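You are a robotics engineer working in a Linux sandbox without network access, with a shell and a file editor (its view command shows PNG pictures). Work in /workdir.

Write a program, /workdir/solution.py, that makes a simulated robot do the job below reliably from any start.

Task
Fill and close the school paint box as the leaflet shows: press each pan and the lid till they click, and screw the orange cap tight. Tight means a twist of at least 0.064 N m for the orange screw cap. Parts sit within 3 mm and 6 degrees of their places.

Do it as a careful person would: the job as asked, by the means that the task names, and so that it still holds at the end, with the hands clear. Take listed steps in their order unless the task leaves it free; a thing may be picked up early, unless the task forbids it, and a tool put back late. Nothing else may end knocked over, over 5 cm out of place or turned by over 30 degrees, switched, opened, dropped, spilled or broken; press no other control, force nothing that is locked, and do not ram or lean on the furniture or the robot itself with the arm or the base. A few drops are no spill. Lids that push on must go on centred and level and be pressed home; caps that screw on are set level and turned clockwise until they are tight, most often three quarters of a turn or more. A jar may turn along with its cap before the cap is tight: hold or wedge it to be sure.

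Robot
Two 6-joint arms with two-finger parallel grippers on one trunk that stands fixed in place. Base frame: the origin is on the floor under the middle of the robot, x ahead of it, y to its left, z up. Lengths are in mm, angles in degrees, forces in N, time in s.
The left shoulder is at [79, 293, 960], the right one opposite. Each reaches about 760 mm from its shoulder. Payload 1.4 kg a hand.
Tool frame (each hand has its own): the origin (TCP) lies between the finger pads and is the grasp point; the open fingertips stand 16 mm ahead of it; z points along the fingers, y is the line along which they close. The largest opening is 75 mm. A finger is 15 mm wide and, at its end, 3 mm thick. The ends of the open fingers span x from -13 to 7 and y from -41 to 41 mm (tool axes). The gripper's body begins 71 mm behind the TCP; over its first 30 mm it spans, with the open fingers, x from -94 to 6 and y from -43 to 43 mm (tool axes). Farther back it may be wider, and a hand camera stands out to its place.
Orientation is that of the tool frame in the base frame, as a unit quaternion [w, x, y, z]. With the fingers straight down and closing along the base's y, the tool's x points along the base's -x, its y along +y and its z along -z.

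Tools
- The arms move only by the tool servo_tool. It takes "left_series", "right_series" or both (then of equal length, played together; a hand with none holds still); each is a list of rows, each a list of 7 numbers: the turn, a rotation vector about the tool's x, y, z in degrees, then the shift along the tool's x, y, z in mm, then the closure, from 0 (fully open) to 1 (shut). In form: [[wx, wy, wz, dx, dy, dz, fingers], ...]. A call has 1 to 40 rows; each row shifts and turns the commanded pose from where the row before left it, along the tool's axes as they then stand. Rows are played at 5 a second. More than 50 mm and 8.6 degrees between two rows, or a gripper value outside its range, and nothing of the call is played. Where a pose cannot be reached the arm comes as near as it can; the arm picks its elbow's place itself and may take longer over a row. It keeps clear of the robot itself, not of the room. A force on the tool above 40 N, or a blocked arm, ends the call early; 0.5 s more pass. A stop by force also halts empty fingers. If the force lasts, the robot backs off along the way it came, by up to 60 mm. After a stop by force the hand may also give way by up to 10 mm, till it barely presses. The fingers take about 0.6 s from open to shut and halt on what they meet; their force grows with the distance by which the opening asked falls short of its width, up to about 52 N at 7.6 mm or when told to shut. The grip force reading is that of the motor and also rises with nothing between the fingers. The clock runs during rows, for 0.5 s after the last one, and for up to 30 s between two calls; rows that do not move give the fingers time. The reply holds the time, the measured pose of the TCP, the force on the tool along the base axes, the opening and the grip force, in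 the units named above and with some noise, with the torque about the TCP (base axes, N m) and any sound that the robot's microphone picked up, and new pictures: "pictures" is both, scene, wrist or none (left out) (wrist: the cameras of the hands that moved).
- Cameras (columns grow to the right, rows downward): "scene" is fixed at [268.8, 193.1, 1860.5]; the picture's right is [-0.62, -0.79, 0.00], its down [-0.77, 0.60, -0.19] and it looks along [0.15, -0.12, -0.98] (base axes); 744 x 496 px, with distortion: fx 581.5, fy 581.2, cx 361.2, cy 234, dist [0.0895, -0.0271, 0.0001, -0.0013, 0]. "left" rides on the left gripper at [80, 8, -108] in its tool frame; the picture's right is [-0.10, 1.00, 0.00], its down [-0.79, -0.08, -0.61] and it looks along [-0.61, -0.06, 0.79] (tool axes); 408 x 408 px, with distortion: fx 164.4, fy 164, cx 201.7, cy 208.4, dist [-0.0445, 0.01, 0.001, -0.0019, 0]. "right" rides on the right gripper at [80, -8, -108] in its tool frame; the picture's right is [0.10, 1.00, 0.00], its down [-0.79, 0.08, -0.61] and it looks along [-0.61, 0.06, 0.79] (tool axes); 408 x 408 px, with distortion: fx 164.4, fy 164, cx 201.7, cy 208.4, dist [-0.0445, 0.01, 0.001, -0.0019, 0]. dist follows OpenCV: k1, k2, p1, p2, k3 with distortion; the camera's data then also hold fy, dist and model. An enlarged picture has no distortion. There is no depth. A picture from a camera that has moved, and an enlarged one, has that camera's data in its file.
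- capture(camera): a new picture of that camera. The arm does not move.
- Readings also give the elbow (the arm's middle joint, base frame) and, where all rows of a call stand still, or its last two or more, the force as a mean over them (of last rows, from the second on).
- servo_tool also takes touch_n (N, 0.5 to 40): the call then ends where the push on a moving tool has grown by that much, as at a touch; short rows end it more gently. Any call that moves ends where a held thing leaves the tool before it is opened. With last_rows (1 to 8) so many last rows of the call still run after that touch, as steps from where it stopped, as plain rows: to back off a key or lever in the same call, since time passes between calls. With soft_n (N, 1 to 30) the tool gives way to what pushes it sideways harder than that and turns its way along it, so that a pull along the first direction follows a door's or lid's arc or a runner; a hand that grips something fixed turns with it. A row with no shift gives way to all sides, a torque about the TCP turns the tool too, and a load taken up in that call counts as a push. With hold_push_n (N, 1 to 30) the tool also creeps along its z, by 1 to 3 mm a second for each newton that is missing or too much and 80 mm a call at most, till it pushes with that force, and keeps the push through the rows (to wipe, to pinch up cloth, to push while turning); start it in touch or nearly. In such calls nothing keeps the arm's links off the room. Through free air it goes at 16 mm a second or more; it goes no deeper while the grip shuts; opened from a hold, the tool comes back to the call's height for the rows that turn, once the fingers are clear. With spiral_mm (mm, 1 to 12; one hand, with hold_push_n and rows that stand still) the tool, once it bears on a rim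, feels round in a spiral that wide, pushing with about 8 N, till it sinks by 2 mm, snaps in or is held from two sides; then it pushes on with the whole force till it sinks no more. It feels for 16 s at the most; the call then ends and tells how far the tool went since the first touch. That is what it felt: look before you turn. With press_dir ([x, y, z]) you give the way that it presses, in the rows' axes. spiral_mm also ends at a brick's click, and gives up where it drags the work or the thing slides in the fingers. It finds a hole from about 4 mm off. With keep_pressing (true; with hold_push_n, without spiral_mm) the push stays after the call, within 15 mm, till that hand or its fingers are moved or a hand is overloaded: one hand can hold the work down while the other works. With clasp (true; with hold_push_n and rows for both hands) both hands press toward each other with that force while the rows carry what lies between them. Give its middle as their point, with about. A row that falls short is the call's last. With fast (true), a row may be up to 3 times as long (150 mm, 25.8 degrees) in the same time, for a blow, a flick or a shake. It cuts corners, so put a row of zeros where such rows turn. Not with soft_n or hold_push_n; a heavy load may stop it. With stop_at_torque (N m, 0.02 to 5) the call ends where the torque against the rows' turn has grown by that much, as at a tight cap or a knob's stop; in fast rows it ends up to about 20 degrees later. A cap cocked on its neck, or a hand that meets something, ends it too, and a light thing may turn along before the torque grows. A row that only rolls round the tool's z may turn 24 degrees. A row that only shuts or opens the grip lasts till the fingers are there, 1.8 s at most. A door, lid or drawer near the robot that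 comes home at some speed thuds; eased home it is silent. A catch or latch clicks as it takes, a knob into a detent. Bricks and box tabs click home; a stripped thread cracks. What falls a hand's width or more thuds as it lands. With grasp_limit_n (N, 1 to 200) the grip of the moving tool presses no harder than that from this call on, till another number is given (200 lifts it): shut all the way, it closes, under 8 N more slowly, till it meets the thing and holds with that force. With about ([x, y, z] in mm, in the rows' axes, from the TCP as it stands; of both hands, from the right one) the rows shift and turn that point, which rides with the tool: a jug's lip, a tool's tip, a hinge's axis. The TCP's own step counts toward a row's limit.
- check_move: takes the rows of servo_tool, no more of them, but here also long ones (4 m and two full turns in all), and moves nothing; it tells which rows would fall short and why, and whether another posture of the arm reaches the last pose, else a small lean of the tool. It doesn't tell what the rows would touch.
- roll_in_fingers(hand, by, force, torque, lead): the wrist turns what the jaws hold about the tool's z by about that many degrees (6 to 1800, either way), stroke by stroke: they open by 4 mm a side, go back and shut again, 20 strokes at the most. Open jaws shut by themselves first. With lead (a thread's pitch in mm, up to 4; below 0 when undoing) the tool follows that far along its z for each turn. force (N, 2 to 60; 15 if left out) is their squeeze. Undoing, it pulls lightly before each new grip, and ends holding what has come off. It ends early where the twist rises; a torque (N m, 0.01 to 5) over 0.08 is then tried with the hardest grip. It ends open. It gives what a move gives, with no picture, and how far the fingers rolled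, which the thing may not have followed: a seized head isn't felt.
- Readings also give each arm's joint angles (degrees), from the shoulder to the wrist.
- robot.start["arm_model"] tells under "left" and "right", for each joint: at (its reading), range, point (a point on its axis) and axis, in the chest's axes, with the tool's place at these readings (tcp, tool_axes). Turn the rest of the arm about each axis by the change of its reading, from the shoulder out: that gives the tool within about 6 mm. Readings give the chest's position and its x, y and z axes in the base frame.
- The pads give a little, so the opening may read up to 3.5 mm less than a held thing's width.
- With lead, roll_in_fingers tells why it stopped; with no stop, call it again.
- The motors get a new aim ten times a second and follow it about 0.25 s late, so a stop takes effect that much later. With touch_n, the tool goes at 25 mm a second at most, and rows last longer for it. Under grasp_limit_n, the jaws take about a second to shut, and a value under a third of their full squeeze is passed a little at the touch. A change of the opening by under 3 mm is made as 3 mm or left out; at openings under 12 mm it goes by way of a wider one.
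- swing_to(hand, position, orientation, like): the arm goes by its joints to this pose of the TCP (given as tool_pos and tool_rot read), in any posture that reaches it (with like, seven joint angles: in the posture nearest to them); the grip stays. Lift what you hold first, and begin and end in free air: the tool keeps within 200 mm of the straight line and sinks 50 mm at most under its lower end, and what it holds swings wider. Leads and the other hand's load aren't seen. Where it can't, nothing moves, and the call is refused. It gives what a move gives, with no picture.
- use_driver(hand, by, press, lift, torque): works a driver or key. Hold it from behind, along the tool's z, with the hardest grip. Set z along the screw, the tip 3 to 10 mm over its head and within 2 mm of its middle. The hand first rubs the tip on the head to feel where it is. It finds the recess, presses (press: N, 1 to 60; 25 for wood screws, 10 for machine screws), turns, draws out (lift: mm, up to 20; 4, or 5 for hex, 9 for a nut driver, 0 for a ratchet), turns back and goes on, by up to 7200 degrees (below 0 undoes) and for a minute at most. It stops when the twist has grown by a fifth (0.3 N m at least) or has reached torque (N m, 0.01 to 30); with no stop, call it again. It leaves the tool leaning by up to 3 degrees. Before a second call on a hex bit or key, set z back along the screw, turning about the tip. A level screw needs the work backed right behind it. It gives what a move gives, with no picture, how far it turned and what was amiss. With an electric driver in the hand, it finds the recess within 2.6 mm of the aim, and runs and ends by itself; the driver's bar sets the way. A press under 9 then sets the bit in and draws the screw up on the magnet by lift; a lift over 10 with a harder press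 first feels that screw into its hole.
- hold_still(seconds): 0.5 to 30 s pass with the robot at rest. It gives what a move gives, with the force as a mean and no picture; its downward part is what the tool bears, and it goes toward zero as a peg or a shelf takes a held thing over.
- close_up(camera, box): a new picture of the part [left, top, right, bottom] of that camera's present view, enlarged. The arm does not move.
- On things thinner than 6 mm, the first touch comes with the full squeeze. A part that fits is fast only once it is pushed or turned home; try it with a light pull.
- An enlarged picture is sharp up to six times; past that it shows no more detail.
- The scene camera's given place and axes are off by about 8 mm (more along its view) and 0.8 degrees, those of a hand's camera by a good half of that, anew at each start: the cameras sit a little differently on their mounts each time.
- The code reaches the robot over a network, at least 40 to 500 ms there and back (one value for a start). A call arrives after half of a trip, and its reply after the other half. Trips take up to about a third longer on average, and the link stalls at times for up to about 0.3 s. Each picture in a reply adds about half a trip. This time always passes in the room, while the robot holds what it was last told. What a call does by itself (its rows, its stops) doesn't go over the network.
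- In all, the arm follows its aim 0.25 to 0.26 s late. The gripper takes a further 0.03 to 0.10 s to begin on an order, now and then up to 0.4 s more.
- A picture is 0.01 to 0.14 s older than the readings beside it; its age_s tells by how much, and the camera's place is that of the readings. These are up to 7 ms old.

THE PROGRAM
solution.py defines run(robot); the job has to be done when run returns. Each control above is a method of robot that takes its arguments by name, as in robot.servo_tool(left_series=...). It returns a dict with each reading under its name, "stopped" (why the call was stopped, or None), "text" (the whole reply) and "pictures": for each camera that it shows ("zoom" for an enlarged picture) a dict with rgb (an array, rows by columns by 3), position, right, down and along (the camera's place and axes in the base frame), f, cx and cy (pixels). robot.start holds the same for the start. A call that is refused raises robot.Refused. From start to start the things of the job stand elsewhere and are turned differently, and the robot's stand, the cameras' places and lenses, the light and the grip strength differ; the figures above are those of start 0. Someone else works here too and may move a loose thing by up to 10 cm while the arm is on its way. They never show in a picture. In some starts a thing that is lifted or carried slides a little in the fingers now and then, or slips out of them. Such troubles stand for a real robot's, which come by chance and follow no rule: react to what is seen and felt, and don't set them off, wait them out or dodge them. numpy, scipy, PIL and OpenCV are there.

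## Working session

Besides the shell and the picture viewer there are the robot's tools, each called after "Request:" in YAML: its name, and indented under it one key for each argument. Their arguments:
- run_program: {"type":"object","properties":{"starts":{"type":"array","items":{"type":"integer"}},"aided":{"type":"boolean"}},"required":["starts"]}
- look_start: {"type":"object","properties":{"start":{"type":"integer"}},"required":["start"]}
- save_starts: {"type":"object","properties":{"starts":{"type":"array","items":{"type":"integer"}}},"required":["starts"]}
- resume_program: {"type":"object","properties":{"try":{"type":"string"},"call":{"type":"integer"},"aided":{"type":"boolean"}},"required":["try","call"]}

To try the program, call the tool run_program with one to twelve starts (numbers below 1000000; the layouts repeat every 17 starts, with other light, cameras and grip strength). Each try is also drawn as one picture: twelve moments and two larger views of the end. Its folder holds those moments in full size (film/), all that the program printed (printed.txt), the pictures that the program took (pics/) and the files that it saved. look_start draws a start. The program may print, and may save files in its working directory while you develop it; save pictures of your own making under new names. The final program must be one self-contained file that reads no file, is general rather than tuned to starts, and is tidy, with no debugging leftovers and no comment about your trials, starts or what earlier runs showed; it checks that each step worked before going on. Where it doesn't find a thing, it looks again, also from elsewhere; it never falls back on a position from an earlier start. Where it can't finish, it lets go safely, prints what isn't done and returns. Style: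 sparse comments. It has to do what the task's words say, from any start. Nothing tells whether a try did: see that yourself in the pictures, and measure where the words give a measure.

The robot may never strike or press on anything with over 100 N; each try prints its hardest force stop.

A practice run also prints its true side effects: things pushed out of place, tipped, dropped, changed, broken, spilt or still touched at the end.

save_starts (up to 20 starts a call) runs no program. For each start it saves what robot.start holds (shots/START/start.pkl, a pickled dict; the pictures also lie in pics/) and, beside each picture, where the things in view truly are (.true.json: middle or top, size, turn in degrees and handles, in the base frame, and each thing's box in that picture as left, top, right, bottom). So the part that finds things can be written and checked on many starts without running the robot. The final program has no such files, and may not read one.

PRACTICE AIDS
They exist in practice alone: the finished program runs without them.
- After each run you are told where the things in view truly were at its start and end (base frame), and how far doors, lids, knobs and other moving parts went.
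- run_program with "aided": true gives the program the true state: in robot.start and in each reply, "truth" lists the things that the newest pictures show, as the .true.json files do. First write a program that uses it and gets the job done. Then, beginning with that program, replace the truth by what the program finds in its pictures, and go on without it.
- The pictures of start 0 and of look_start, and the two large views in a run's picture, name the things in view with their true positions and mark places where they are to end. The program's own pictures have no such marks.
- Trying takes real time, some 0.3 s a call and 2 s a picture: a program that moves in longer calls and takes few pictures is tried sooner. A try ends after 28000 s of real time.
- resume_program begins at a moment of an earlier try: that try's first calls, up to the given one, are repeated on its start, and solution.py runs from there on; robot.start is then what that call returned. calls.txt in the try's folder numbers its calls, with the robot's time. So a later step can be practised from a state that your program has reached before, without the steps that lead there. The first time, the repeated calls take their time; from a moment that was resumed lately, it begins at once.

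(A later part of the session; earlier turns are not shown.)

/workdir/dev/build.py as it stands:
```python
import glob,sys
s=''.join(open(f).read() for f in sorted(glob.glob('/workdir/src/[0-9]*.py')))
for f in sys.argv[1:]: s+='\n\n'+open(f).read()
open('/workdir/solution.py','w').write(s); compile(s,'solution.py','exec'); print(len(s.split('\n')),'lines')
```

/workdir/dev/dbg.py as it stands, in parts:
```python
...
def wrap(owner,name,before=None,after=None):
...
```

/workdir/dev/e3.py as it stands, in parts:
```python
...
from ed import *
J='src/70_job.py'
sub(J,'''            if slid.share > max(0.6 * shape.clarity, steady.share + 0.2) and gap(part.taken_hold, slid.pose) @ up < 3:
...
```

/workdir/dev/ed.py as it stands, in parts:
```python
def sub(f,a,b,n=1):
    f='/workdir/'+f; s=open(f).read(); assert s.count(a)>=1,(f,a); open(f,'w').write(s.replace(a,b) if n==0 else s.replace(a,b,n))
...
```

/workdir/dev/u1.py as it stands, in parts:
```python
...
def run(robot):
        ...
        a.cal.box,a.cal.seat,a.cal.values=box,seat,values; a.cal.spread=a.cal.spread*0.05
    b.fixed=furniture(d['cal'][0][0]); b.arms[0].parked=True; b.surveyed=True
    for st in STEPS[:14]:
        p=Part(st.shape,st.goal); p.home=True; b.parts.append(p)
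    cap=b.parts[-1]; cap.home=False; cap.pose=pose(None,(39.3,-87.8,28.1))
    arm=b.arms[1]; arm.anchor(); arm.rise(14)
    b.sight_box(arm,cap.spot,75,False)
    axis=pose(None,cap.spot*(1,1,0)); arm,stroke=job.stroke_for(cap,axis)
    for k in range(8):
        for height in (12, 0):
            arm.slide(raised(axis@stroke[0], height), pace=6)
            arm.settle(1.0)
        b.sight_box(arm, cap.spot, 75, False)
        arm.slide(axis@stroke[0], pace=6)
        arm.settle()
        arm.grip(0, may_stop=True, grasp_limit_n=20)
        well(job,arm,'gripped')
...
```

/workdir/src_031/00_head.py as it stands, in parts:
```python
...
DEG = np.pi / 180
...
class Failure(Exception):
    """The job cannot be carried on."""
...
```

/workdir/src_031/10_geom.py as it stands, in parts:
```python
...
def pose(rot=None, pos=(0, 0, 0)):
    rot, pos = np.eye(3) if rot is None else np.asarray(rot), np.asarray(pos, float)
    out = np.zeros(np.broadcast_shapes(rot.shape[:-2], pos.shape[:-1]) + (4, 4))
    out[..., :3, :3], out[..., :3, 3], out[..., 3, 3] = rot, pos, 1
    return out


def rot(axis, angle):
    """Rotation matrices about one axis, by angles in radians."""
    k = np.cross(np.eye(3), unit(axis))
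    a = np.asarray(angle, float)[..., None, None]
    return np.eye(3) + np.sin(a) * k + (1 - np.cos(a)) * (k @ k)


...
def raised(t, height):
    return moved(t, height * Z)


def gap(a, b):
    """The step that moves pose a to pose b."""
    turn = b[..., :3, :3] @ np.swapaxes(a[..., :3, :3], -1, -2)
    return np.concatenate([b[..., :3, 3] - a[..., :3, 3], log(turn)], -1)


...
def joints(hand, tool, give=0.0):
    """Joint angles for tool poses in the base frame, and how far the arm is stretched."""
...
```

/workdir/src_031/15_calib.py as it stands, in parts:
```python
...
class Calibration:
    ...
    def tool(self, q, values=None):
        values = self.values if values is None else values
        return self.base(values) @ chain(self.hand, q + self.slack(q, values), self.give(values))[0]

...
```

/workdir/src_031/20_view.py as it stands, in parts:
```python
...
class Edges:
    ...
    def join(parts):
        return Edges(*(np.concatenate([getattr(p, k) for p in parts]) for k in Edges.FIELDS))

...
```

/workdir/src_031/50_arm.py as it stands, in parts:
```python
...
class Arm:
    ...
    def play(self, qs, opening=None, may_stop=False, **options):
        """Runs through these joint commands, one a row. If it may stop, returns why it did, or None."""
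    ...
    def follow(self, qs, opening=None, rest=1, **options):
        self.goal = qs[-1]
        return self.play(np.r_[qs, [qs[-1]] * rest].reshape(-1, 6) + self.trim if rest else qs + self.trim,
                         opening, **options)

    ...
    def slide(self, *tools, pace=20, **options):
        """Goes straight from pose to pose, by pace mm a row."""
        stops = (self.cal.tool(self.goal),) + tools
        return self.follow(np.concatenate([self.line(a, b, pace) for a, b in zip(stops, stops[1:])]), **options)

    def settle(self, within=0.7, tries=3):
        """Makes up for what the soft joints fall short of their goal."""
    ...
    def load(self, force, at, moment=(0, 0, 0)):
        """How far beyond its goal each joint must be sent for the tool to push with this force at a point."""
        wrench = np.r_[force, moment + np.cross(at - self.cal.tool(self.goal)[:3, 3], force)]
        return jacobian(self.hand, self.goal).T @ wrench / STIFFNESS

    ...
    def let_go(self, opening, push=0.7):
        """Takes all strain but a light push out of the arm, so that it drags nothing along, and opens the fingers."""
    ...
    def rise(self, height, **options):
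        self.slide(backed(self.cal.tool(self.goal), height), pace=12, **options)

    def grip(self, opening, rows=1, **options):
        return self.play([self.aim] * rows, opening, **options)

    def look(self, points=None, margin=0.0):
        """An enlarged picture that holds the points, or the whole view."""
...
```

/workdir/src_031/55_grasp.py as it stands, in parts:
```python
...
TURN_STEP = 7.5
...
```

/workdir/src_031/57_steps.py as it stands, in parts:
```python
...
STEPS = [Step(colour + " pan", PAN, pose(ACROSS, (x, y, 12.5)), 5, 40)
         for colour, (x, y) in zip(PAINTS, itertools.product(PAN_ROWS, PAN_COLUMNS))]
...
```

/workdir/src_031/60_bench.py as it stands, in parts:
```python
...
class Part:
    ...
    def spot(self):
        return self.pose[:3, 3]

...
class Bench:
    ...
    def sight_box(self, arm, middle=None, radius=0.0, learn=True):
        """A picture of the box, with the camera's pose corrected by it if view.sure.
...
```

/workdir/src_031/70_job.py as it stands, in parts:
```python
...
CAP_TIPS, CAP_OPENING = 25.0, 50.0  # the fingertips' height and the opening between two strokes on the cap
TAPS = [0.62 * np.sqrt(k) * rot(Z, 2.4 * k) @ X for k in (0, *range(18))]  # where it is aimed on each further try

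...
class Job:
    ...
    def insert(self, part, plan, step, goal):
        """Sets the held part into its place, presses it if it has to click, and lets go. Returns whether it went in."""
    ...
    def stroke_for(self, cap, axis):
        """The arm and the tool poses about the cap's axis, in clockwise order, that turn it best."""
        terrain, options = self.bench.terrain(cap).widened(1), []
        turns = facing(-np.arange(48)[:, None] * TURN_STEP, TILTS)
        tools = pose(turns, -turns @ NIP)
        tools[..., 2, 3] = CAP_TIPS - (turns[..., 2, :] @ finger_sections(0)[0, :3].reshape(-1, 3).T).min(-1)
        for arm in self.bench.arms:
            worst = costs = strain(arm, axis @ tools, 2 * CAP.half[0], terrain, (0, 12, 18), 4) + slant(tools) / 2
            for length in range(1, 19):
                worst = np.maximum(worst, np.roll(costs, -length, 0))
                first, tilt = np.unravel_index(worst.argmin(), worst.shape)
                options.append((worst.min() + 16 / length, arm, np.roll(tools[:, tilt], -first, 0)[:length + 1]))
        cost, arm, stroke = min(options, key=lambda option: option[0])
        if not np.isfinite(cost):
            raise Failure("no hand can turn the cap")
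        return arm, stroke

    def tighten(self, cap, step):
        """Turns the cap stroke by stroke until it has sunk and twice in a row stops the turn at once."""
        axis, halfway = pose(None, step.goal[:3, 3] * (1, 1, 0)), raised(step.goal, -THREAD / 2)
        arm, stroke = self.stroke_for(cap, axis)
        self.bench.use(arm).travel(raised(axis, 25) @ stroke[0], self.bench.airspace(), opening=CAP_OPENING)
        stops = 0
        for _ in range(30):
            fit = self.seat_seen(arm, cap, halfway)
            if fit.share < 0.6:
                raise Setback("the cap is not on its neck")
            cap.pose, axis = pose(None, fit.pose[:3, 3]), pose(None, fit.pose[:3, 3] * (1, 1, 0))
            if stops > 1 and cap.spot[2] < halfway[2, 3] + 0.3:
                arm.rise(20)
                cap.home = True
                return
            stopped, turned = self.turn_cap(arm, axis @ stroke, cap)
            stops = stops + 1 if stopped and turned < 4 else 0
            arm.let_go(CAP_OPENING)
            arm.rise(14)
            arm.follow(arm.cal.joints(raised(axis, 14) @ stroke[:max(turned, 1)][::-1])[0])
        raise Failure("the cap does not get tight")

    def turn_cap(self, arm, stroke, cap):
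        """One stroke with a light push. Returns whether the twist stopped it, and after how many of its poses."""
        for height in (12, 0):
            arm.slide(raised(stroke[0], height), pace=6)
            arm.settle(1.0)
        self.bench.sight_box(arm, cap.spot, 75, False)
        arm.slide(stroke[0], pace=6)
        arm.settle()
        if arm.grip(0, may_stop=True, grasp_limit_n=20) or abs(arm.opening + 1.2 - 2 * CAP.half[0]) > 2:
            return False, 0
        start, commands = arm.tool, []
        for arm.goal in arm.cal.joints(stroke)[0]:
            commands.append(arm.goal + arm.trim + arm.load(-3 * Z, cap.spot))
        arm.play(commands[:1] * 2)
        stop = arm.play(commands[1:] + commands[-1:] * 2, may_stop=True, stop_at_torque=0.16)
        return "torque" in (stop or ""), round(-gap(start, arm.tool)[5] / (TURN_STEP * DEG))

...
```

```bash
cd /workdir; cut -c1-220 runs/032_start70/printed.txt | head -70
```

```text
    gripped tool [ 34.7 -94.5  39.7] w 30.8 F [-1.1 -0.2  0.2] well {'centre': [615.0, -47.0, 769.0], 'yaw': 180.0, 'tilt': 0}
    pushed [ 34.2 -95.5  37.9] [ 1.  -0.6  3.6]
0 stopped in row 3 (right hand): the torque grew by the amount asked; the commanded pose is now the measured one 5
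time: 1717.4
left_tool_pos: [271.3, 481.6, 926.0]
left_tool_rot: [0.031, -0.397, 0.917, 0.02]
left_wrist_force: [0.2, 0.5, -0.2]
left_moment: [-0.02, 0.01, 0.0]
left_gripper_width: 75.1
left_gripper_force: 0.0
left_joint angles: [-40.9, 8.3, 0.0, 107.4, 60.1, 91.1, 5.8]
left_elbow: [104.0, 337.7, 1221.1]
right_tool_pos: [616.3, -55.5, 782.8]
right_tool_rot: [0.314, -0.434, 0.823, 0.19]
right_wrist_force: [8.0, 2.2, 0.4]
right_moment: [-0.04, 0.02, -0.05]
right_gripper_width: 30.5
right_gripper_force: 16.5
right_joint angles: [18.6, 65.7, 0.0, 55.0, 23.8, 63.7, -28.5]
right_elbow: [306.9, -217.1, 1067.9]
right joints allow a turn about the tool's z of: [150.0, -90.0]
chest position: [-0.1, -0.0, 960.1]
chest axes: [[1.0, 0.0, 0.0001], [0.0, 1.0, 0.0], [-0.0001, 0.0, 1.0]]
stops so far: 6
stopped in row 3 (right hand): the torque grew by the amount asked; the commanded pose is now the measured one
    stopped tool [ 33.7 -93.3  39.4] w 30.5 F [8.  2.2 0.4] well {'centre': [616.0, -47.0, 769.0], 'yaw': -178.0, 'tilt': 3}
    lowered tool [ 34.2 -94.5  39.1] w 30.5 F [ 0.5 -0.3  0.8] well {'centre': [616.0, -47.0, 769.0], 'yaw': -178.0, 'tilt': 3}
    eased tool [ 34.3 -94.9  39. ] w 30.5 F [1.9 0.3 0.6] well {'centre': [616.0, -47.0, 769.0], 'yaw': -178.0, 'tilt': 3}
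    opened tool [ 34.2 -95.3  38.8] w 50.5 F [-0.1 -1.4 -0.1] well {'centre': [616.0, -47.0, 768.0], 'yaw': -178.0, 'tilt': 0}
    risen tool [ 34.4 -94.8  50.8] w 50.5 F [ 1.1  0.6 -0.4] well {'centre': [616.0, -47.0, 768.0], 'yaw': -178.0, 'tilt': 0}
    gripped tool [ 35.5 -95.6  42.8] w 30.8 F [-0.5  0.8 -0.1] well {'centre': [616.0, -48.0, 769.0], 'yaw': -179.0, 'tilt': 0}
    pushed [ 33.8 -94.4  41.2] [-8.6 -1.6  2.9]
1 stopped in row 3 (right hand): the torque grew by the amount asked; the commanded pose is now the measured one 16
    stopped tool [ 33.9 -91.5  43.8] w 29.7 F [-4.3 -1.2  0. ] well {'centre': [616.0, -47.0, 771.0], 'yaw': 178.0, 'tilt': 0}
    eased tool [ 33.7 -92.3  42.4] w 29.7 F [-6.6 -2.7  0.5] well {'centre': [616.0, -47.0, 770.0], 'yaw': 178.0, 'tilt': 0}
    opened tool [ 33.2 -92.   41.8] w 49.7 F [-0.3 -0.5  0.4] well {'centre': [616.0, -47.0, 768.0], 'yaw': 179.0, 'tilt': 0}
    risen tool [ 30.6 -92.8  46.7] w 49.7 F [ 1.6  0.4 -0.6] well {'centre': [616.0, -47.0, 768.0], 'yaw': 179.0, 'tilt': 0}
    gripped tool [ 35.3 -94.2  42.5] w 30.8 F [-9.4 -2.1  0.4] well {'centre': [616.0, -47.0, 770.0], 'yaw': 179.0, 'tilt': 1}
    pushed [ 34.7 -95.9  40.5] [-8.6 -2.5  2.2]
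2 stopped in row 3 (right hand): the torque grew by the amount asked; the commanded pose is now the measured one 16
    stopped tool [ 35.  -91.2  42.5] w 29.7 F [ 4.6  2.  -0.2] well {'centre': [616.0, -47.0, 770.0], 'yaw': 178.0, 'tilt': 0}
    lowered tool [ 34.8 -90.9  41.4] w 29.7 F [-2.9 -0.8  0. ] well {'centre': [616.0, -47.0, 769.0], 'yaw': 178.0, 'tilt': 0}
    eased tool [ 34.4 -91.5  40.9] w 29.7 F [5.6 2.4 0.3] well {'centre': [616.0, -47.0, 768.0], 'yaw': 178.0, 'tilt': 0}
    opened tool [ 31.9 -91.9  37. ] w 49.7 F [-0.2 -1.1  0.2] well {'centre': [616.0, -47.0, 768.0], 'yaw': 178.0, 'tilt': 0}
    risen tool [ 32.5 -91.6  47.8] w 49.7 F [ 1.4  0.7 -0.7] well {'centre': [616.0, -47.0, 768.0], 'yaw': 178.0, 'tilt': 0}
    gripped tool [ 35.9 -95.3  39. ] w 30.8 F [0.5 0.4 0.2] well {'centre': [617.0, -48.0, 769.0], 'yaw': 180.0, 'tilt': 1}
    pushed [ 35.6 -96.   38.7] [6.9 2.  2.6]
3 stopped in row 3 (right hand): the torque grew by the amount asked; the commanded pose is now the measured one 5
    stopped tool [ 32.8 -93.8  38.7] w 30.2 F [ 1.8 -0.2  0.3] well {'centre': [616.0, -47.0, 769.0], 'yaw': -178.0, 'tilt': 1}
    eased tool [ 33.1 -94.3  39. ] w 30.2 F [2.2 0.6 2.3] well {'centre': [616.0, -47.0, 769.0], 'yaw': -179.0, 'tilt': 1}
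    opened tool [ 32.9 -93.8  39. ] w 50.2 F [-0.2  0.6  1.1] well {'centre': [616.0, -47.0, 768.0], 'yaw': -179.0, 'tilt': 0}
    risen tool [ 31.7 -94.9  47.4] w 50.2 F [ 0.3  0.3 -0.2] well {'centre': [616.0, -47.0, 768.0], 'yaw': -179.0, 'tilt': 0}
    gripped tool [ 35.6 -95.1  42.9] w 30.8 F [-1.6 -0.9  0. ] well {'centre': [616.0, -47.0, 769.0], 'yaw': -179.0, 'tilt': 0}
    pushed [ 34.9 -96.4  41.1] [ 5.  -0.1  2.1]
4 stopped in row 3 (right hand): the torque grew by the amount asked; the commanded pose is now the measured one 8
    stopped tool [ 34.9 -91.8  46.4] w 30.0 F [-4.5 -1.3  1.2] well {'centre': [616.0, -47.0, 774.0], 'yaw': -177.0, 'tilt': 2}
    lowered tool [ 35.  -91.8  46.1] w 30.0 F [-1.6  0.   1.5] well {'centre': [616.0, -47.0, 774.0], 'yaw': -177.0, 'tilt': 2}
    eased tool [ 34.6 -91.9  44.9] w 30.0 F [1.3 0.4 0.9] well {'centre': [616.0, -47.0, 772.0], 'yaw': -177.0, 'tilt': 2}
    opened tool [ 34.7 -92.4  43.5] w 50.0 F [-1.1  0.3  0.7] well {'centre': [617.0, -47.0, 768.0], 'yaw': -180.0, 'tilt': 0}
    risen tool [ 34.3 -91.9  50.3] w 50.0 F [ 0.2  0.3 -0.9] well {'centre': [617.0, -47.0, 768.0], 'yaw': -180.0, 'tilt': 0}
    gripped tool [ 35.8 -94.5  38.3] w 30.8 F [-2.1 -1.   0.8] well {'centre': [616.0, -47.0, 769.0], 'yaw': 179.0, 'tilt': 0}
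    pushed [ 34.6 -93.8  38. ] [5.2 1.8 2.9]
5 stopped in row 3 (right hand): the torque grew by the amount asked; the commanded pose is now the measured one 4
    stopped tool [ 33.6 -93.1  38.3] w 30.5 F [-0.4  0.7  1.2] well {'centre': [616.0, -47.0, 769.0], 'yaw': -178.0, 'tilt': 2}
    eased tool [ 34.1 -94.   38.9] w 30.2 F [ 1.7  0.  -0.3] well {'centre': [616.0, -47.0, 769.0], 'yaw': -178.0, 'tilt': 2}
    opened tool [ 34.  -93.9  38.5] w 50.2 F [ 0.2  0.4 -0.5] well {'centre': [616.0, -47.0, 768.0], 'yaw': -178.0, 'tilt': 0}
    risen tool [ 33.6 -93.8  45.5] w 50.2 F [-1.3  0.  -0.7] well {'centre': [616.0, -47.0, 768.0], 'yaw': -178.0, 'tilt': 0}
    gripped tool [ 34.9 -95.3  38.5] w 30.8 F [-0.5  0.7 -0.8] well {'centre': [616.0, -48.0, 769.0], 'yaw': 180.0, 'tilt': 0}
    pushed [ 33.7 -95.8  37.7] [-0.9 -0.4  2.2]
6 stopped in row 3 (right hand): the torque grew by the amount asked; the commanded pose is now the measured one 16
```

```bash
cd /workdir; python - <<'EOF'
s=open('dev/u1.py').read()
a=s.index("    for k in range(8):")
s=s[:a]+'''    def wz():
        arm.look(np.array([39,-88,25.]),40)
        t=[x for x in arm.truth or [] if 'well' in x['name']][0]
        return t['centre'][2]-768,t['tilt']
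    for name,push,fine,opt in VARIANTS:
      out=[]
      for k in range(10):
        for height in (12, 0):
            arm.slide(raised(axis@stroke[0], height), pace=6)
            arm.settle(1.0)
        if k%3==0: b.sight_box(arm, cap.spot, 75, False)
        arm.slide(axis@stroke[0], pace=6)
        arm.settle()
        arm.grip(0, may_stop=True, grasp_limit_n=20)
        start, commands = arm.tool, []
        for arm.goal in arm.cal.joints(axis@stroke)[0]:
            commands.append(arm.goal + arm.trim + arm.load(-push * Z, cap.spot))
        if fine>1: commands=[c0+(c1-c0)*i/fine for c0,c1 in zip(commands,commands[1:]) for i in range(fine)]
        arm.play(commands[:1] * 2)
        z0=arm.tool[2,3]
        stop = arm.play(commands[1:] + commands[-1:] * 2, may_stop=True, stop_at_torque=0.16, **opt)
        ang=round(-gap(start, arm.tool)[5]/DEG); z1=arm.tool[2,3]
        w=wz()
        arm.let_go(50); arm.rise(14)
        out.append(f'{"T" if "torque" in (stop or "") else stop} {ang} z{start[2,3]:.0f}>{z0:.0f}>{z1:.0f} well+{w[0]:.0f}/{w[1]}')
      print(name,' | '.join(out),'end',wz())
VARIANTS=[('push8',8,1,{}),('push8 slow',8,3,{}),('push3 slow',3,3,{}),('push14',14,1,{})]
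'''
open('dev/u2.py','w').write(s)
EOF
python dev/build.py dev/dbg.py dev/u2.py
```

```text
2459 lines
```

Request:
resume_program:
  try: "031_start70"
  call: 1276
  aided: true

```text
start 70: the program crashed; ended at 2313 s after 540 calls; force stops 0; side effects: paint pot cap is still touched; picture: runs/033_start70/film.png
truly, at the start (base frame, mm): paint brush middle [500.0, 320.0, 764.0], turned -90.0 degrees; yellow dabber middle [499.0, 447.0, 761.0], turned 114.0 degrees; green eraser middle [424.0, 358.0, 759.0], turned 86.0 degrees; square water well middle [444.0, 259.0, 764.0], turned -54.0 degrees; white paint pan middle [565.0, -373.0, 759.0], turned -141.0 degrees; yellow paint pan middle [671.0, -213.0, 759.0], turned -154.0 degrees; orange paint pan middle [649.0, -387.0, 754.0], turned 2.0 degrees; red paint pan middle [648.0, -145.0, 759.0], turned -33.0 degrees; pink paint pan middle [670.0, -323.0, 759.0], turned -52.0 degrees; purple paint pan middle [438.0, -254.0, 759.0], turned -29.0 degrees; blue paint pan middle [441.0, -172.0, 759.0], turned -18.0 degrees; teal paint pan middle [579.0, -294.0, 759.0], turned 16.0 degrees; green paint pan middle [391.0, -308.0, 747.0], turned -121.0 degrees; brown paint pan middle [506.0, -224.0, 759.0], turned -131.0 degrees; grey paint pan middle [388.0, -211.0, 747.0], turned 32.0 degrees; black paint pan middle [449.0, -382.0, 756.0], turned -42.0 degrees
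truly, at the end (base frame, mm): paint brush middle [501.0, 320.0, 764.0], turned -90.0 degrees; yellow dabber middle [499.0, 447.0, 761.0], turned 114.0 degrees; green eraser middle [424.0, 358.0, 759.0], turned 86.0 degrees; square water well middle [616.0, -46.0, 769.0], turned -180.0 degrees; white paint pan middle [619.0, 137.0, 764.0], turned -91.0 degrees; yellow paint pan middle [619.0, 109.0, 764.0], turned -91.0 degrees; orange paint pan middle [619.0, 81.0, 764.0], turned 90.0 degrees; red paint pan middle [619.0, 53.0, 764.0], turned -90.0 degrees; pink paint pan middle [619.0, 25.0, 764.0], turned -90.0 degrees; purple paint pan middle [619.0, -3.0, 764.0], turned -90.0 degrees; blue paint pan middle [563.0, 137.0, 764.0], turned 90.0 degrees; teal paint pan middle [563.0, 109.0, 764.0], turned 90.0 degrees; green paint pan middle [563.0, 81.0, 764.0], turned -90.0 degrees; brown paint pan middle [563.0, 53.0, 764.0], turned -90.0 degrees; grey paint pan middle [563.0, 25.0, 764.0], turned 90.0 degrees; black paint pan middle [563.0, -3.0, 764.0], turned 90.0 degrees
push8 T 5 z39>36>57 well+16/2 | T 16 z41>39>39 well+1/0 | T 10 z39>37>44 well+7/0 | T 5 z39>36>51 well+14/2 | T 6 z39>36>54 well+16/3 | T 6 z38>36>55 well+8/0 | T 8 z38>37>50 well+13/5 | T 5 z39>36>50 well+9/1 | T 15 z40>38>38 well+1/0 | T 16 z42>39>39 well+1/0 end (0.0, 0)
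push8 slow T 1 z38>36>40 well+2/0 | T 1 z38>36>42 well+4/1 | T 3 z39>36>40 well+2/0 | T 3 z40>38>43 well+4/2 | T 3 z39>37>40 well+1/1 | T 2 z42>40>42 well+1/1 | T 4 z40>38>40 well+1/1 | T 3 z38>36>38 well+1/0 | T 4 z43>41>43 well+1/2 | T 10 z39>37>41 well+3/2 end (0.0, 0)
push3 slow T 4 z41>40>41 well+1/1 | T 3 z43>42>44 well+2/1 | T 3 z38>38>39 well+1/0 | T 3 z43>40>41 well+1/0 | T 3 z40>39>40 well+1/0 | T 4 z44>42>45 well+2/0 | T 3 z39>39>41 well+2/1 | T 3 z44>43>45 well+1/2 | T 4 z39>39>39 well+0/0 | T 3 z39>37>39 well+1/0 end (0.0, 0)
Traceback (most recent call last):
  File "solution.py", line 2450, in run
    arm.play(commands[:1] * 2)
    ~~~~~~~~^^^^^^^^^^^^^^^^^^
  File "solution.py", line 1198, in play
    raise Setback(stop)
<run_path>.Setback: stopped in row 4 (right hand): the arm was blocked; the commanded pose is now the measured one
```

```bash
cd /workdir; python - <<'EOF'
import sys; sys.path.insert(0,'dev')
from ed import *
f='src/70_job.py'
sub(f,'''TAPS = [''','''CREEP = 2.5  # degrees a row: a faster stroke overshoots its stop, and the rebound lifts the well out
TAPS = [''')
sub(f,'''                options.append((worst.min() + 16 / length, arm, np.roll(tools[:, tilt], -first, 0)[:length + 1]))
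        cost, arm, stroke = min(options, key=lambda option: option[0])
        if not np.isfinite(cost):
            raise Failure("no hand can turn the cap")
        return arm, stroke
''','''                options.append((worst.min() + 16 / length, arm, tools[first, tilt], length * TURN_STEP))
        cost, arm, start, sweep = min(options, key=lambda option: option[0])
        if not np.isfinite(cost):
            raise Failure("no hand can turn the cap")
        return arm, pose(rot(Z, -np.arange(0, sweep + 1, CREEP) * DEG)) @ start
''')
sub(f,'''            stops = stops + 1 if stopped and turned < 4 else 0
''','''            stops = stops + 1 if stopped and turned * CREEP < 15 else 0
''')
sub(f,'''stroke[:max(turned, 1)][::-1])[0])''','''stroke[:max(turned, 1):3][::-1])[0])''')
sub(f,'''round(-gap(start, arm.tool)[5] / (TURN_STEP * DEG))''','''round(-gap(start, arm.tool)[5] / (CREEP * DEG))''')
s=open('dev/u1.py').read()
a=s.index("    for k in range(8):")
s=s[:a]+'''    def wz():
        arm.look(np.array([39,-88,25.]),40)
        t=[x for x in arm.truth or [] if 'well' in x['name']][0]
        return t['centre'][2]-768,t['tilt']
    out=[]
    def tc(r,s,a,*x): out.append(f'{"T" if r[0] else "-"}{r[1]*2.5:.0f} cap{cap.spot[2]:.1f} z{a.tool[2,3]:.0f}')
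    wrap(Job,'turn_cap',after=tc)
    for rep in range(4):
        for k in range(6):
            back=(axis@stroke)[::-3]
            for height in (12, 0):
                arm.slide(raised(back[0], height), pace=6)
                arm.settle(1.0)
            if k%3==0: b.sight_box(arm, cap.spot, 75, False)
            arm.slide(back[0], pace=6); arm.settle()
            arm.grip(0, may_stop=True, grasp_limit_n=40)
            commands=[]
            for arm.goal in arm.cal.joints(back)[0]:
                commands.append(arm.goal + arm.trim + arm.load(-2 * Z, cap.spot))
            arm.play(commands[:1]*2+commands,may_stop=True)
            arm.let_go(50); arm.rise(14)
            arm.follow(arm.cal.joints(raised(back[::-1],14))[0])
        out.clear()
        job.tighten(cap,STEPS[13])
        print(' | '.join(out),'end',round(cap.spot[2],1),wz())
'''
open('dev/u3.py','w').write(s)
EOF
grep -n "def facing" -A4 src/*.py; grep -n "def rot" -A5 src/10_geom.py; grep -n "def raised" -A3 src/10_geom.py; python dev/build.py dev/dbg.py dev/u3.py
```

```text
src/10_geom.py:85:def facing(yaw, tilt):
src/10_geom.py-86-    """Fingers down, then leaned forward by tilt and turned by yaw (degrees)."""
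src/10_geom.py-87-    return rot(Z, np.multiply(yaw, DEG)) @ rot(Y, np.multiply(tilt, -DEG)) @ DOWN
src/10_geom.py-88-
src/10_geom.py-89-
17:def rot(axis, angle):
18-    """Rotation matrices about one axis, by angles in radians."""
19-    k = np.cross(np.eye(3), unit(axis))
20-    a = np.asarray(angle, float)[..., None, None]
21-    return np.eye(3) + np.sin(a) * k + (1 - np.cos(a)) * (k @ k)
22-
47:def raised(t, height):
48-    return moved(t, height * Z)
49-
50-
2458 lines
```

Request:
resume_program:
  try: "031_start70"
  call: 1276
  aided: true

```text
start 70: the program crashed; ended at 1721 s after 19 calls; force stops 0; side effects: none; picture: runs/034_start70/film.png
truly, at the start (base frame, mm): paint brush middle [500.0, 320.0, 764.0], turned -90.0 degrees; yellow dabber middle [499.0, 447.0, 761.0], turned 114.0 degrees; green eraser middle [424.0, 358.0, 759.0], turned 86.0 degrees; square water well middle [444.0, 259.0, 764.0], turned -54.0 degrees; white paint pan middle [565.0, -373.0, 759.0], turned -141.0 degrees; yellow paint pan middle [671.0, -213.0, 759.0], turned -154.0 degrees; orange paint pan middle [649.0, -387.0, 754.0], turned 2.0 degrees; red paint pan middle [648.0, -145.0, 759.0], turned -33.0 degrees; pink paint pan middle [670.0, -323.0, 759.0], turned -52.0 degrees; purple paint pan middle [438.0, -254.0, 759.0], turned -29.0 degrees; blue paint pan middle [441.0, -172.0, 759.0], turned -18.0 degrees; teal paint pan middle [579.0, -294.0, 759.0], turned 16.0 degrees; green paint pan middle [391.0, -308.0, 747.0], turned -121.0 degrees; brown paint pan middle [506.0, -224.0, 759.0], turned -131.0 degrees; grey paint pan middle [388.0, -211.0, 747.0], turned 32.0 degrees; black paint pan middle [449.0, -382.0, 756.0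], turned -42.0 degrees
truly, at the end (base frame, mm): paint brush middle [501.0, 320.0, 764.0], turned -90.0 degrees; yellow dabber middle [499.0, 447.0, 761.0], turned 114.0 degrees; green eraser middle [424.0, 358.0, 759.0], turned 86.0 degrees; square water well middle [616.0, -47.0, 768.0], turned -178.0 degrees; white paint pan middle [619.0, 137.0, 764.0], turned -91.0 degrees; yellow paint pan middle [619.0, 109.0, 764.0], turned -91.0 degrees; orange paint pan middle [619.0, 81.0, 764.0], turned 90.0 degrees; red paint pan middle [619.0, 53.0, 764.0], turned -90.0 degrees; pink paint pan middle [619.0, 25.0, 764.0], turned -90.0 degrees; purple paint pan middle [619.0, -3.0, 764.0], turned -90.0 degrees; blue paint pan middle [563.0, 137.0, 764.0], turned 90.0 degrees; teal paint pan middle [563.0, 109.0, 764.0], turned 90.0 degrees; green paint pan middle [563.0, 81.0, 764.0], turned -90.0 degrees; brown paint pan middle [563.0, 53.0, 764.0], turned -90.0 degrees; grey paint pan middle [563.0, 25.0, 764.0], turned 90.0 degrees; black paint pan middle [563.0, -3.0, 764.0], turned 90.0 degrees
Traceback (most recent call last):
  File "solution.py", line 2454, in run
    arm.follow(arm.cal.joints(raised(back[::-1],14))[0])
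                              ~~~~~~^^^^^^^^^^^^^^^
  File "solution.py", line 77, in raised
    return moved(t, height * Z)
  File "solution.py", line 73, in moved
    return pose(exp(step[3:]) @ t[:3, :3], t[:3, 3] + step[:3])
                                           ~~~~~~~~~^~~~~~~~~~
ValueError: operands could not be broadcast together with shapes (3,4) (3,)
```

```bash
cd /workdir; sed -i 's/raised(back\[::-1\],14)/pose(None,14*Z)@back[::-1]/' dev/u3.py; python dev/build.py dev/dbg.py dev/u3.py
```

```text
2458 lines
```

Request:
resume_program:
  try: "031_start70"
  call: 1276
  aided: true

```text
start 70: the program ran to its end; ended at 3112 s after 994 calls; force stops 0; side effects: none; picture: runs/035_start70/film.png
truly, at the start (base frame, mm): paint brush middle [500.0, 320.0, 764.0], turned -90.0 degrees; yellow dabber middle [499.0, 447.0, 761.0], turned 114.0 degrees; green eraser middle [424.0, 358.0, 759.0], turned 86.0 degrees; square water well middle [444.0, 259.0, 764.0], turned -54.0 degrees; white paint pan middle [565.0, -373.0, 759.0], turned -141.0 degrees; yellow paint pan middle [671.0, -213.0, 759.0], turned -154.0 degrees; orange paint pan middle [649.0, -387.0, 754.0], turned 2.0 degrees; red paint pan middle [648.0, -145.0, 759.0], turned -33.0 degrees; pink paint pan middle [670.0, -323.0, 759.0], turned -52.0 degrees; purple paint pan middle [438.0, -254.0, 759.0], turned -29.0 degrees; blue paint pan middle [441.0, -172.0, 759.0], turned -18.0 degrees; teal paint pan middle [579.0, -294.0, 759.0], turned 16.0 degrees; green paint pan middle [391.0, -308.0, 747.0], turned -121.0 degrees; brown paint pan middle [506.0, -224.0, 759.0], turned -131.0 degrees; grey paint pan middle [388.0, -211.0, 747.0], turned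 32.0 degrees; black paint pan middle [449.0, -382.0, 756.0], turned -42.0 degrees
truly, at the end (base frame, mm): paint brush middle [501.0, 320.0, 764.0], turned -90.0 degrees; yellow dabber middle [499.0, 447.0, 761.0], turned 114.0 degrees; green eraser middle [424.0, 358.0, 759.0], turned 86.0 degrees; square water well middle [616.0, -47.0, 768.0], turned 178.0 degrees; white paint pan middle [619.0, 137.0, 764.0], turned -91.0 degrees; yellow paint pan middle [619.0, 109.0, 764.0], turned -91.0 degrees; orange paint pan middle [619.0, 81.0, 764.0], turned 90.0 degrees; red paint pan middle [619.0, 53.0, 764.0], turned -90.0 degrees; pink paint pan middle [619.0, 25.0, 764.0], turned -90.0 degrees; purple paint pan middle [619.0, -3.0, 764.0], turned -90.0 degrees; blue paint pan middle [563.0, 137.0, 764.0], turned 90.0 degrees; teal paint pan middle [563.0, 109.0, 764.0], turned 90.0 degrees; green paint pan middle [563.0, 81.0, 764.0], turned -90.0 degrees; brown paint pan middle [563.0, 53.0, 764.0], turned -90.0 degrees; grey paint pan middle [563.0, 25.0, 764.0], turned 90.0 degrees; black paint pan middle [563.0, -3.0, 764.0], turned 90.0 degrees
-68 cap30.2 z38 | -68 cap30.0 z43 | -68 cap30.8 z41 | -68 cap29.0 z39 | -68 cap28.6 z41 | T62 cap28.1 z41 | T5 cap27.9 z41 | T2 cap28.0 z41 end 27.9 (0.0, 0)
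-68 cap29.5 z38 | -68 cap29.5 z38 | -68 cap29.4 z38 | -68 cap28.8 z40 | -68 cap28.4 z38 | T15 cap28.1 z39 | T8 cap28.0 z41 | T2 cap28.0 z40 end 28.0 (0.0, 0)
-68 cap29.7 z38 | -68 cap29.6 z41 | -68 cap29.4 z41 | -68 cap29.1 z38 | -68 cap29.0 z41 | T62 cap28.2 z42 | T2 cap28.1 z40 | T2 cap28.0 z41 end 27.7 (0.0, 0)
-68 cap29.8 z38 | -68 cap29.4 z39 | -68 cap29.3 z40 | -68 cap28.8 z40 | -68 cap28.5 z37 | T65 cap28.4 z38 | T2 cap28.0 z41 | T5 cap27.9 z42 end 28.0 (0.0, 0)
```

```bash
cd /workdir; f(){ echo "--- $1"; sed -n "$2,$3p" runs/031_start$1/trace.txt | grep -v 'box [lr] ' | cut -c1-150; }; f 70 38 62; f 71 37 60; f 71 636 690; f 69 334 360
```

```text
--- 70
[249|70]    track find<take 0.76 76 [-0.7 -1.7  0.5 -0.2  0.6 -0.4] open 35.9
[251|71]    track find<take 0.61 76 [-3.5  2.9  3.7  4.5  2.4  0.7] open 35.9
[256|72]    track find<take 0.56 76 [-2.8  3.4  3.6  0.4  0.3 -0. ] open 35.9
[258|73]    track find<take 0.6 76 [-2.6  3.2  3.3  0.2 -0.   0.3] open 35.9
[261|74]    slid? 0.78 29 [ 0.   0.2 -0.6  0.2  0.1 -0. ]
[261|74]    hold take 0.77 29 1 [-0.2  0.2 -0.2  0.1 -0.1  0. ] open 20.8
[261|74]  taken 20.8 paint [75. 74. 73.]
[261|74]  bring put_down [-105.  -131.    33.5] tilt 16 up [-0.   0.1  1. ]
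[264|75]    slid? 0.74 31 [ 0.2 -0.1 -0.3  0.1  0.7 -0.2]
[264|75]    hold bring 0.76 29 2 [ 0.2 -0.1 -0.3  0.   0.4 -0.2] open 20.8
[268|75] ** SETBACK white pan something is in the way transfer advance persist
[270|75]  bring put_down [-123.    -5.    31.5] tilt 24 up [0. 0. 1.]
[272|76]    hold bring 0.78 29 3 [ 0.1  0.  -0.3  0.1  0.1 -0.1] open 20.8
[276|76]   let_go 38.0 [-4.2 -3.8  4. ] [ 2.  7. -2.] at [-124.4   -5.7   27.5] yaw 30 w 20.8
[281|76] plan left at [-121.5   -4.     7.5] w 22.0 tilt 38 cost 6.2 g [ 0.   7.  15.5] askew 0 margin 38
[290|77]    track find<take 0.79 76 [ 5.9  1.7  2.6 -0.1  0.7 -0.5] open 35.9
[293|78]    track find<take 0.81 76 [-2.9 -1.3  1.2  1.1  0.3  0.4] open 35.9
[295|79]    track find<take 0.74 76 [-2.4 -1.6  0.7 -0.4 -0.7 -0.2] open 35.9
[300|80]    track find<take 0.76 76 [-1.1 -1.2  1.  -1.1  1.4 -0.3] open 35.9
[303|81]    slid? 0.76 34 [ 0.2  0.2 -0.9 -0.3 -6.2 -0.3]
[303|81]    hold take 0.63 29 1 [ 0.6  0.  -0.2  0.   0.1 -0. ] open 20.8
[303|81]  taken 20.8 paint [77. 76. 76.]
[303|81]  bring insert [42.  96.  41.5] tilt 39 up [0. 0. 1.]
[305|82]    slid? 0.59 29 [-0.   0.  -0.3 -0.1 -0.9 -0.1]
[305|82]    hold bring 0.67 29 2 [ 0.   0.  -0.   0.  -0.1 -0.1] open 20.8
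--- 71
[232|70]    track find<take 0.69 80 [ 0.6 -0.3 -0.1 -0.4  0.8 -0.2] open 48.1
[236|71]    track find<take 0.72 75 [-0.2 -0.1  0.7 -0.8 -2.1  0.2] open 48.1
[238|72]    track find<take 0.79 74 [-7.9  6.4 -0.5  2.6  1.2  6.3] open 48.1
[241|73]    track find<take 0.74 65 [-5.4  3.8 -0.   2.   0.6  8.4] open 48.1
[245|74]    slid? 0.69 77 [-1.2  0.3  0.7 -0.4  0.3  0.7]
[245|74]    hold take 0.62 72 1 [-0.2  0.1 -0.6 -0.3  0.1  0.5] open 32.9
[245|74]  taken 32.9 paint []
[245|74]  bring put_down [-112.   -84.    36.6] tilt 55 up [0. 0. 1.]
[248|75]    slid? 0.61 74 [-0.4  0.   0.6 -0.2  0.   0.3]
[248|75]    hold bring 0.62 74 2 [-0.3 -0.1  0.5 -0.2  0.   0.3] open 32.9
[253|75] ** SETBACK 0 something is in the way transfer bring_forward persist
[255|75]  bring put_down [-124.     0.    36.6] tilt 55 up [0. 0. 1.]
[258|76]    slid? 0.67 75 [-0.5 -0.   0.6  0.   0.  -0.2]
[258|76]    hold bring 0.69 74 3 [-0.1 -0.   0.2 -0.  -0.  -0. ] open 32.9
[263|76]   let_go 50.0 [-1.7  0.2  3. ] [5. 5. 2.] at [-128.5    9.    22.7] yaw -60 w 32.9
[269|76] ===== white pan cpu 31 [184, 172]
[269|76] plan right at [   6.  -178.     8.4] w 22.0 tilt 15 cost 10.5 g [ 0.  3. 13.] askew 0 margin 19
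[278|77]    track find<take 0.84 76 [ 0.9 -1.2  0.5 -0.4  0.2 -0.3] open 35.9
[282|78]    track find<take 0.7 76 [-0.1  0.5  0.8 -0.3 -0.2 -0.1] open 35.9
[286|79]    track find<take 0.67 76 [-0.8  1.9  0.6 -0.4 -0.1 -0. ] open 35.9
[289|80]    track find<take 0.65 76 [-0.5 -0.2  0.5  0.   0.1  0. ] open 35.9
[292|81]    slid? 0.86 30 [-1.3 -0.1 -2.4  0.1 -0.7 -0.2]
[292|81]    hold take 0.87 30 1 [-1.4 -0.1 -2.2  0.1 -0.8 -0.3] open 21.1
[292|81]  taken 21.1 paint [73. 71. 72.]
--- 71
[1452|401]    seat eraser 1 0.92 42 [ 0.2 -0.1  0.5 -0.   0.   0.2]
[1452|401]  inserted eraser True [0. 0. 0. 0. 0. 0.]
[1452|401] ===== dabber cpu 81 [203, 198]
[1452|401] plan left at [-173.6  303.     3.3] w 36.0 tilt 13 cost 6.2 g [  0.    3.  -16.7] askew 0 margin 42
[1461|402]    track find<take 0.97 50 [ 0.   0.2 -0.7  0.1 -0.6 -0. ] open 49.2
[1465|403]    track find<take 0.96 50 [ 0.4 -0.1 -0.3 -0.2 -0.3 -0.3] open 49.2
[1470|404]    track find<take 0.94 50 [ 0.5  0.1 -0.4 -0.1 -0.1 -0. ] open 49.2
[1474|405]    slid? 0.85 26 [ -0.3  -0.   -2.8   0.4 -29.   -0.4]
[1474|405]    hold take 0.85 26 1 [ -0.3  -0.   -2.8   0.4 -29.3  -0.6] open 27.0
[1474|405]  taken 27.0 paint []
[1474|405]  bring put_down [-126.    4.   33.] tilt 45 up [ 0.  0. -1.]
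[1480|406]    hold bring 0.86 26 2 [-0.  -0.   0.   0.1  0.  -0.1] open 27.0
[1483|406] ** SETBACK dabber something is in the way transfer advance persist
[1484|406]  bring put_down [-126.    58.    37.4] tilt 22 up [-0.   0.4 -0.9]
[1491|407]    hold bring 0.86 26 3 [-0.   0.   0.  -0.   0.3  0. ] open 27.0
[1496|407]   let_go 52.0 [ 0.6 -0.8  1.9] [14.  2. -2.] at [-124.4   61.8   25.8] yaw 59 w 27.0
[1501|407]  look_again dabber [-125.6   59.5   13.4]
[1505|409]   identify [-125.6   59.5    6. ] ('dabber', 0.88, array([-125.2,   59.1,    9.5]), 2)
[1505|409] plan right at [-125.2   59.1    9.5] w 26.0 tilt 7 cost 2.0 g [ -1.5  -0.  -17. ] askew 0 margin 13
[1517|410]    track find<take 0.97 50 [-0.8 -0.  -0.4 -1.   0.6 -0.3] open 41.6
[1521|411]    track find<take 0.91 58 [ 1.1 -1.1  0.2 -0.6  0.2 -0.1] open 41.6
[1524|412]    track find<take 0.89 58 [-0.3 -0.1 -0.3 -0.3 -0.1  0.1] open 41.6
[1528|413]    slid? 0.61 40 [-0.6 -0.1  4.  -0.  -3.3 -0.2]
[1528|413]    hold take 0.72 32 1 [-0.6 -0.1  4.1 -0.  -3.3 -0.2] open 20.1
[1528|413]  taken 20.1 paint []
[1528|413]  bring insert [ -9. -88.  42.] tilt 11 up [ 0.  0. -1.]
[1535|414]    slid? 0.72 32 [-0.1  0.   0.2 -0.  -0.6 -0. ]
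[1535|414]    hold bring 0.72 32 2 [-0.1 -0.   0.  -0.  -0.1 -0. ] open 20.1
[1539|416]    slid? 0.74 32 [-0.2  0.   0.3 -0.  -0.5  0. ]
[1539|416]    hold offset 0.73 32 3 [-0.   0.   0.1 -0.  -0.1  0. ] open 20.1
[1539|417]   offset line_up [ 0.  -0.3 -0.7  0.2  0.4 -0.1] F [-2.9  0.  -0.3]
[1542|418]    hold offset 0.97 22 4 [-0.   0.   0.  -0.  -0.2 -0. ] open 20.1
[1542|419]   offset feel_in [ 0.7 -0.   0.2  0.3  0.4 -0.2] F [-2.  -0.6  0.5]
[1542|419]   let_go 36.0 [-2.  -0.6  0.5] [-6.  1.  0.] at [ -9.9 -89.4  34. ] yaw -90 w 20.1
[1548|421]    seat dabber 1 0.61 40 [-0.7  0.9  0.1 -0.1 -0.2  0.2]
[1548|421] ** SETBACK dabber the part may not be in its place transfer advance persist
[1550|421]  look_again dabber [ -9. -88.  13.]
[1560|427]    seat dabber 3 0.62 92 [-0.9  1.8  2.8 -0.1 -0.2  0.2]
[1560|427]    track views_of<look_in_box 0.96 48 [-0.9  2.3  2.   2.7 -0.7  0.4] open 75.0
[1560|427]    track views_of<look_in_box 0.96 48 [-0.9  2.3  2.   2.7 -0.7  0.4] open 75.0
[1560|427]    track views_of<look_in_box 0.96 48 [-0.9  2.3  2.   2.7 -0.7  0.4] open 75.0
[1560|427]    track views_of<look_in_box 0.91 40 [ 0.7  2.1  1.5  9.  -3.5  0.6] open 75.0
[1560|427]    track views_of<look_in_box 0.93 40 [ 0.8  2.1  1.4  9.  -3.9  0.5] open 75.0
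[1560|427]    track views_of<look_in_box 0.91 40 [ 0.7  2.1  1.4  9.  -3.8  0.6] open 75.0
[1560|427]    track views_of<look_in_box 0.68 57 [ 0.   3.9  2.6  8.  -0.3  0.4] open 75.0
[1560|427]    track views_of<look_in_box 0.67 57 [ 0.   3.8  2.6  8.  -0.4  0.3] open 75.0
[1560|427]    track views_of<look_in_box 0.67 59 [ 0.1  3.9  2.5  8.1 -0.4  0.4] open 75.0
[1560|427]   in_box True [ -9.8 -85.5  16.5] [ 15.4   3.9 -98.7]
--- 69
[829|224]    track find<take 0.66 84 [-0.7 -0.2  1.3  0.4 -0.2  2.1] open 46.0
[834|225]    track find<take 0.52 84 [-5.6  2.4  1.4  2.5  5.1 -1.4] open 46.0
[839|226]    track find<take 0.53 84 [-0.4  2.4  1.6  1.1  1.8  0.6] open 46.0
[841|227]    track find<take 0.57 84 [-2.7  2.3  0.8 -0.5 -0.8 -0.3] open 46.0
[844|228]    slid? 0.64 49 [-0.5 -0.1 -0.3  0.1 -1.3 -0.2]
[844|228]    hold take 0.64 49 1 [-0.2 -0.1 -0.6 -0.  -1.   0. ] open 31.2
[844|228]  taken 31.2 paint []
[844|228]  bring put_down [-105.  -113.    34.1] tilt 32 up [0.3 0.  1. ]
[849|229]    slid? 0.73 51 [-4.1  0.   6.4  0.1 -4.4 -0.2]
[849|229]    hold bring 0.63 47 2 [-0.5 -0.1  0.5  0.2 -0.  -0.3] open 31.2
[852|229] ** SETBACK green pan something is in the way transfer advance persist
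[854|229]  bring put_down [-129.  -161.    32.9] tilt 39 up [ 0.1 -0.   1. ]
[857|230]    slid? 0.84 50 [-3.1  0.1  4.8  0.1 -5.8 -0. ]
[857|230]    hold bring 0.84 50 1 [-3.2  0.1  4.9  0.1 -5.8 -0. ] open 31.2
[860|230]   let_go 48.0 [-0.4  1.7  1.5] [-2.  8. -1.] at [-137.4 -165.6   29. ] yaw -151 w 31.2
[865|230]  look_again pan [-129.8 -161.3    8.9]
[878|232]   identify [-129.8 -161.3    6. ] ('pan', 0.94, array([-131.3, -160.8,    8.6]), 0)
[878|232] plan left at [-131.3 -160.8    8.6] w 32.0 tilt 0 cost 2.3 g [ 0.   0.  16.4] askew 0 margin 20
[888|233]    track find<take 0.84 84 [ 0.6 -0.5  0.1 -0.3  0.2  0. ] open 45.5
[890|234]    track find<take 0.79 84 [ 0.6  0.7 -0.1 -0.3  0.3 -0.1] open 45.5
[895|235]    track find<take 0.89 72 [ 0.1 -0.2 -0.1 -0.1 -0.  -0. ] open 45.5
[900|236]    track find<take 0.89 72 [ 0.4  0.2  0.1 -0.3 -0.1 -0.2] open 45.5
[903|237]    hold take 0.95 44 1 [ 0.4 -0.  -1.7  0.1  0.  -0. ] open 30.9
[903|237]  taken 30.9 paint [20. 52. 23.]
[903|237]  bring insert [-14.   40.   41.5] tilt 0 up [0. 0. 1.]
[908|238]    slid? 0.64 56 [ 1.2  0.1 -2.4 -0.1 -1.  -0. ]
[908|238]    hold bring 0.86 45 2 [-0.   0.   0.1  0.   0.1 -0. ] open 30.9
```

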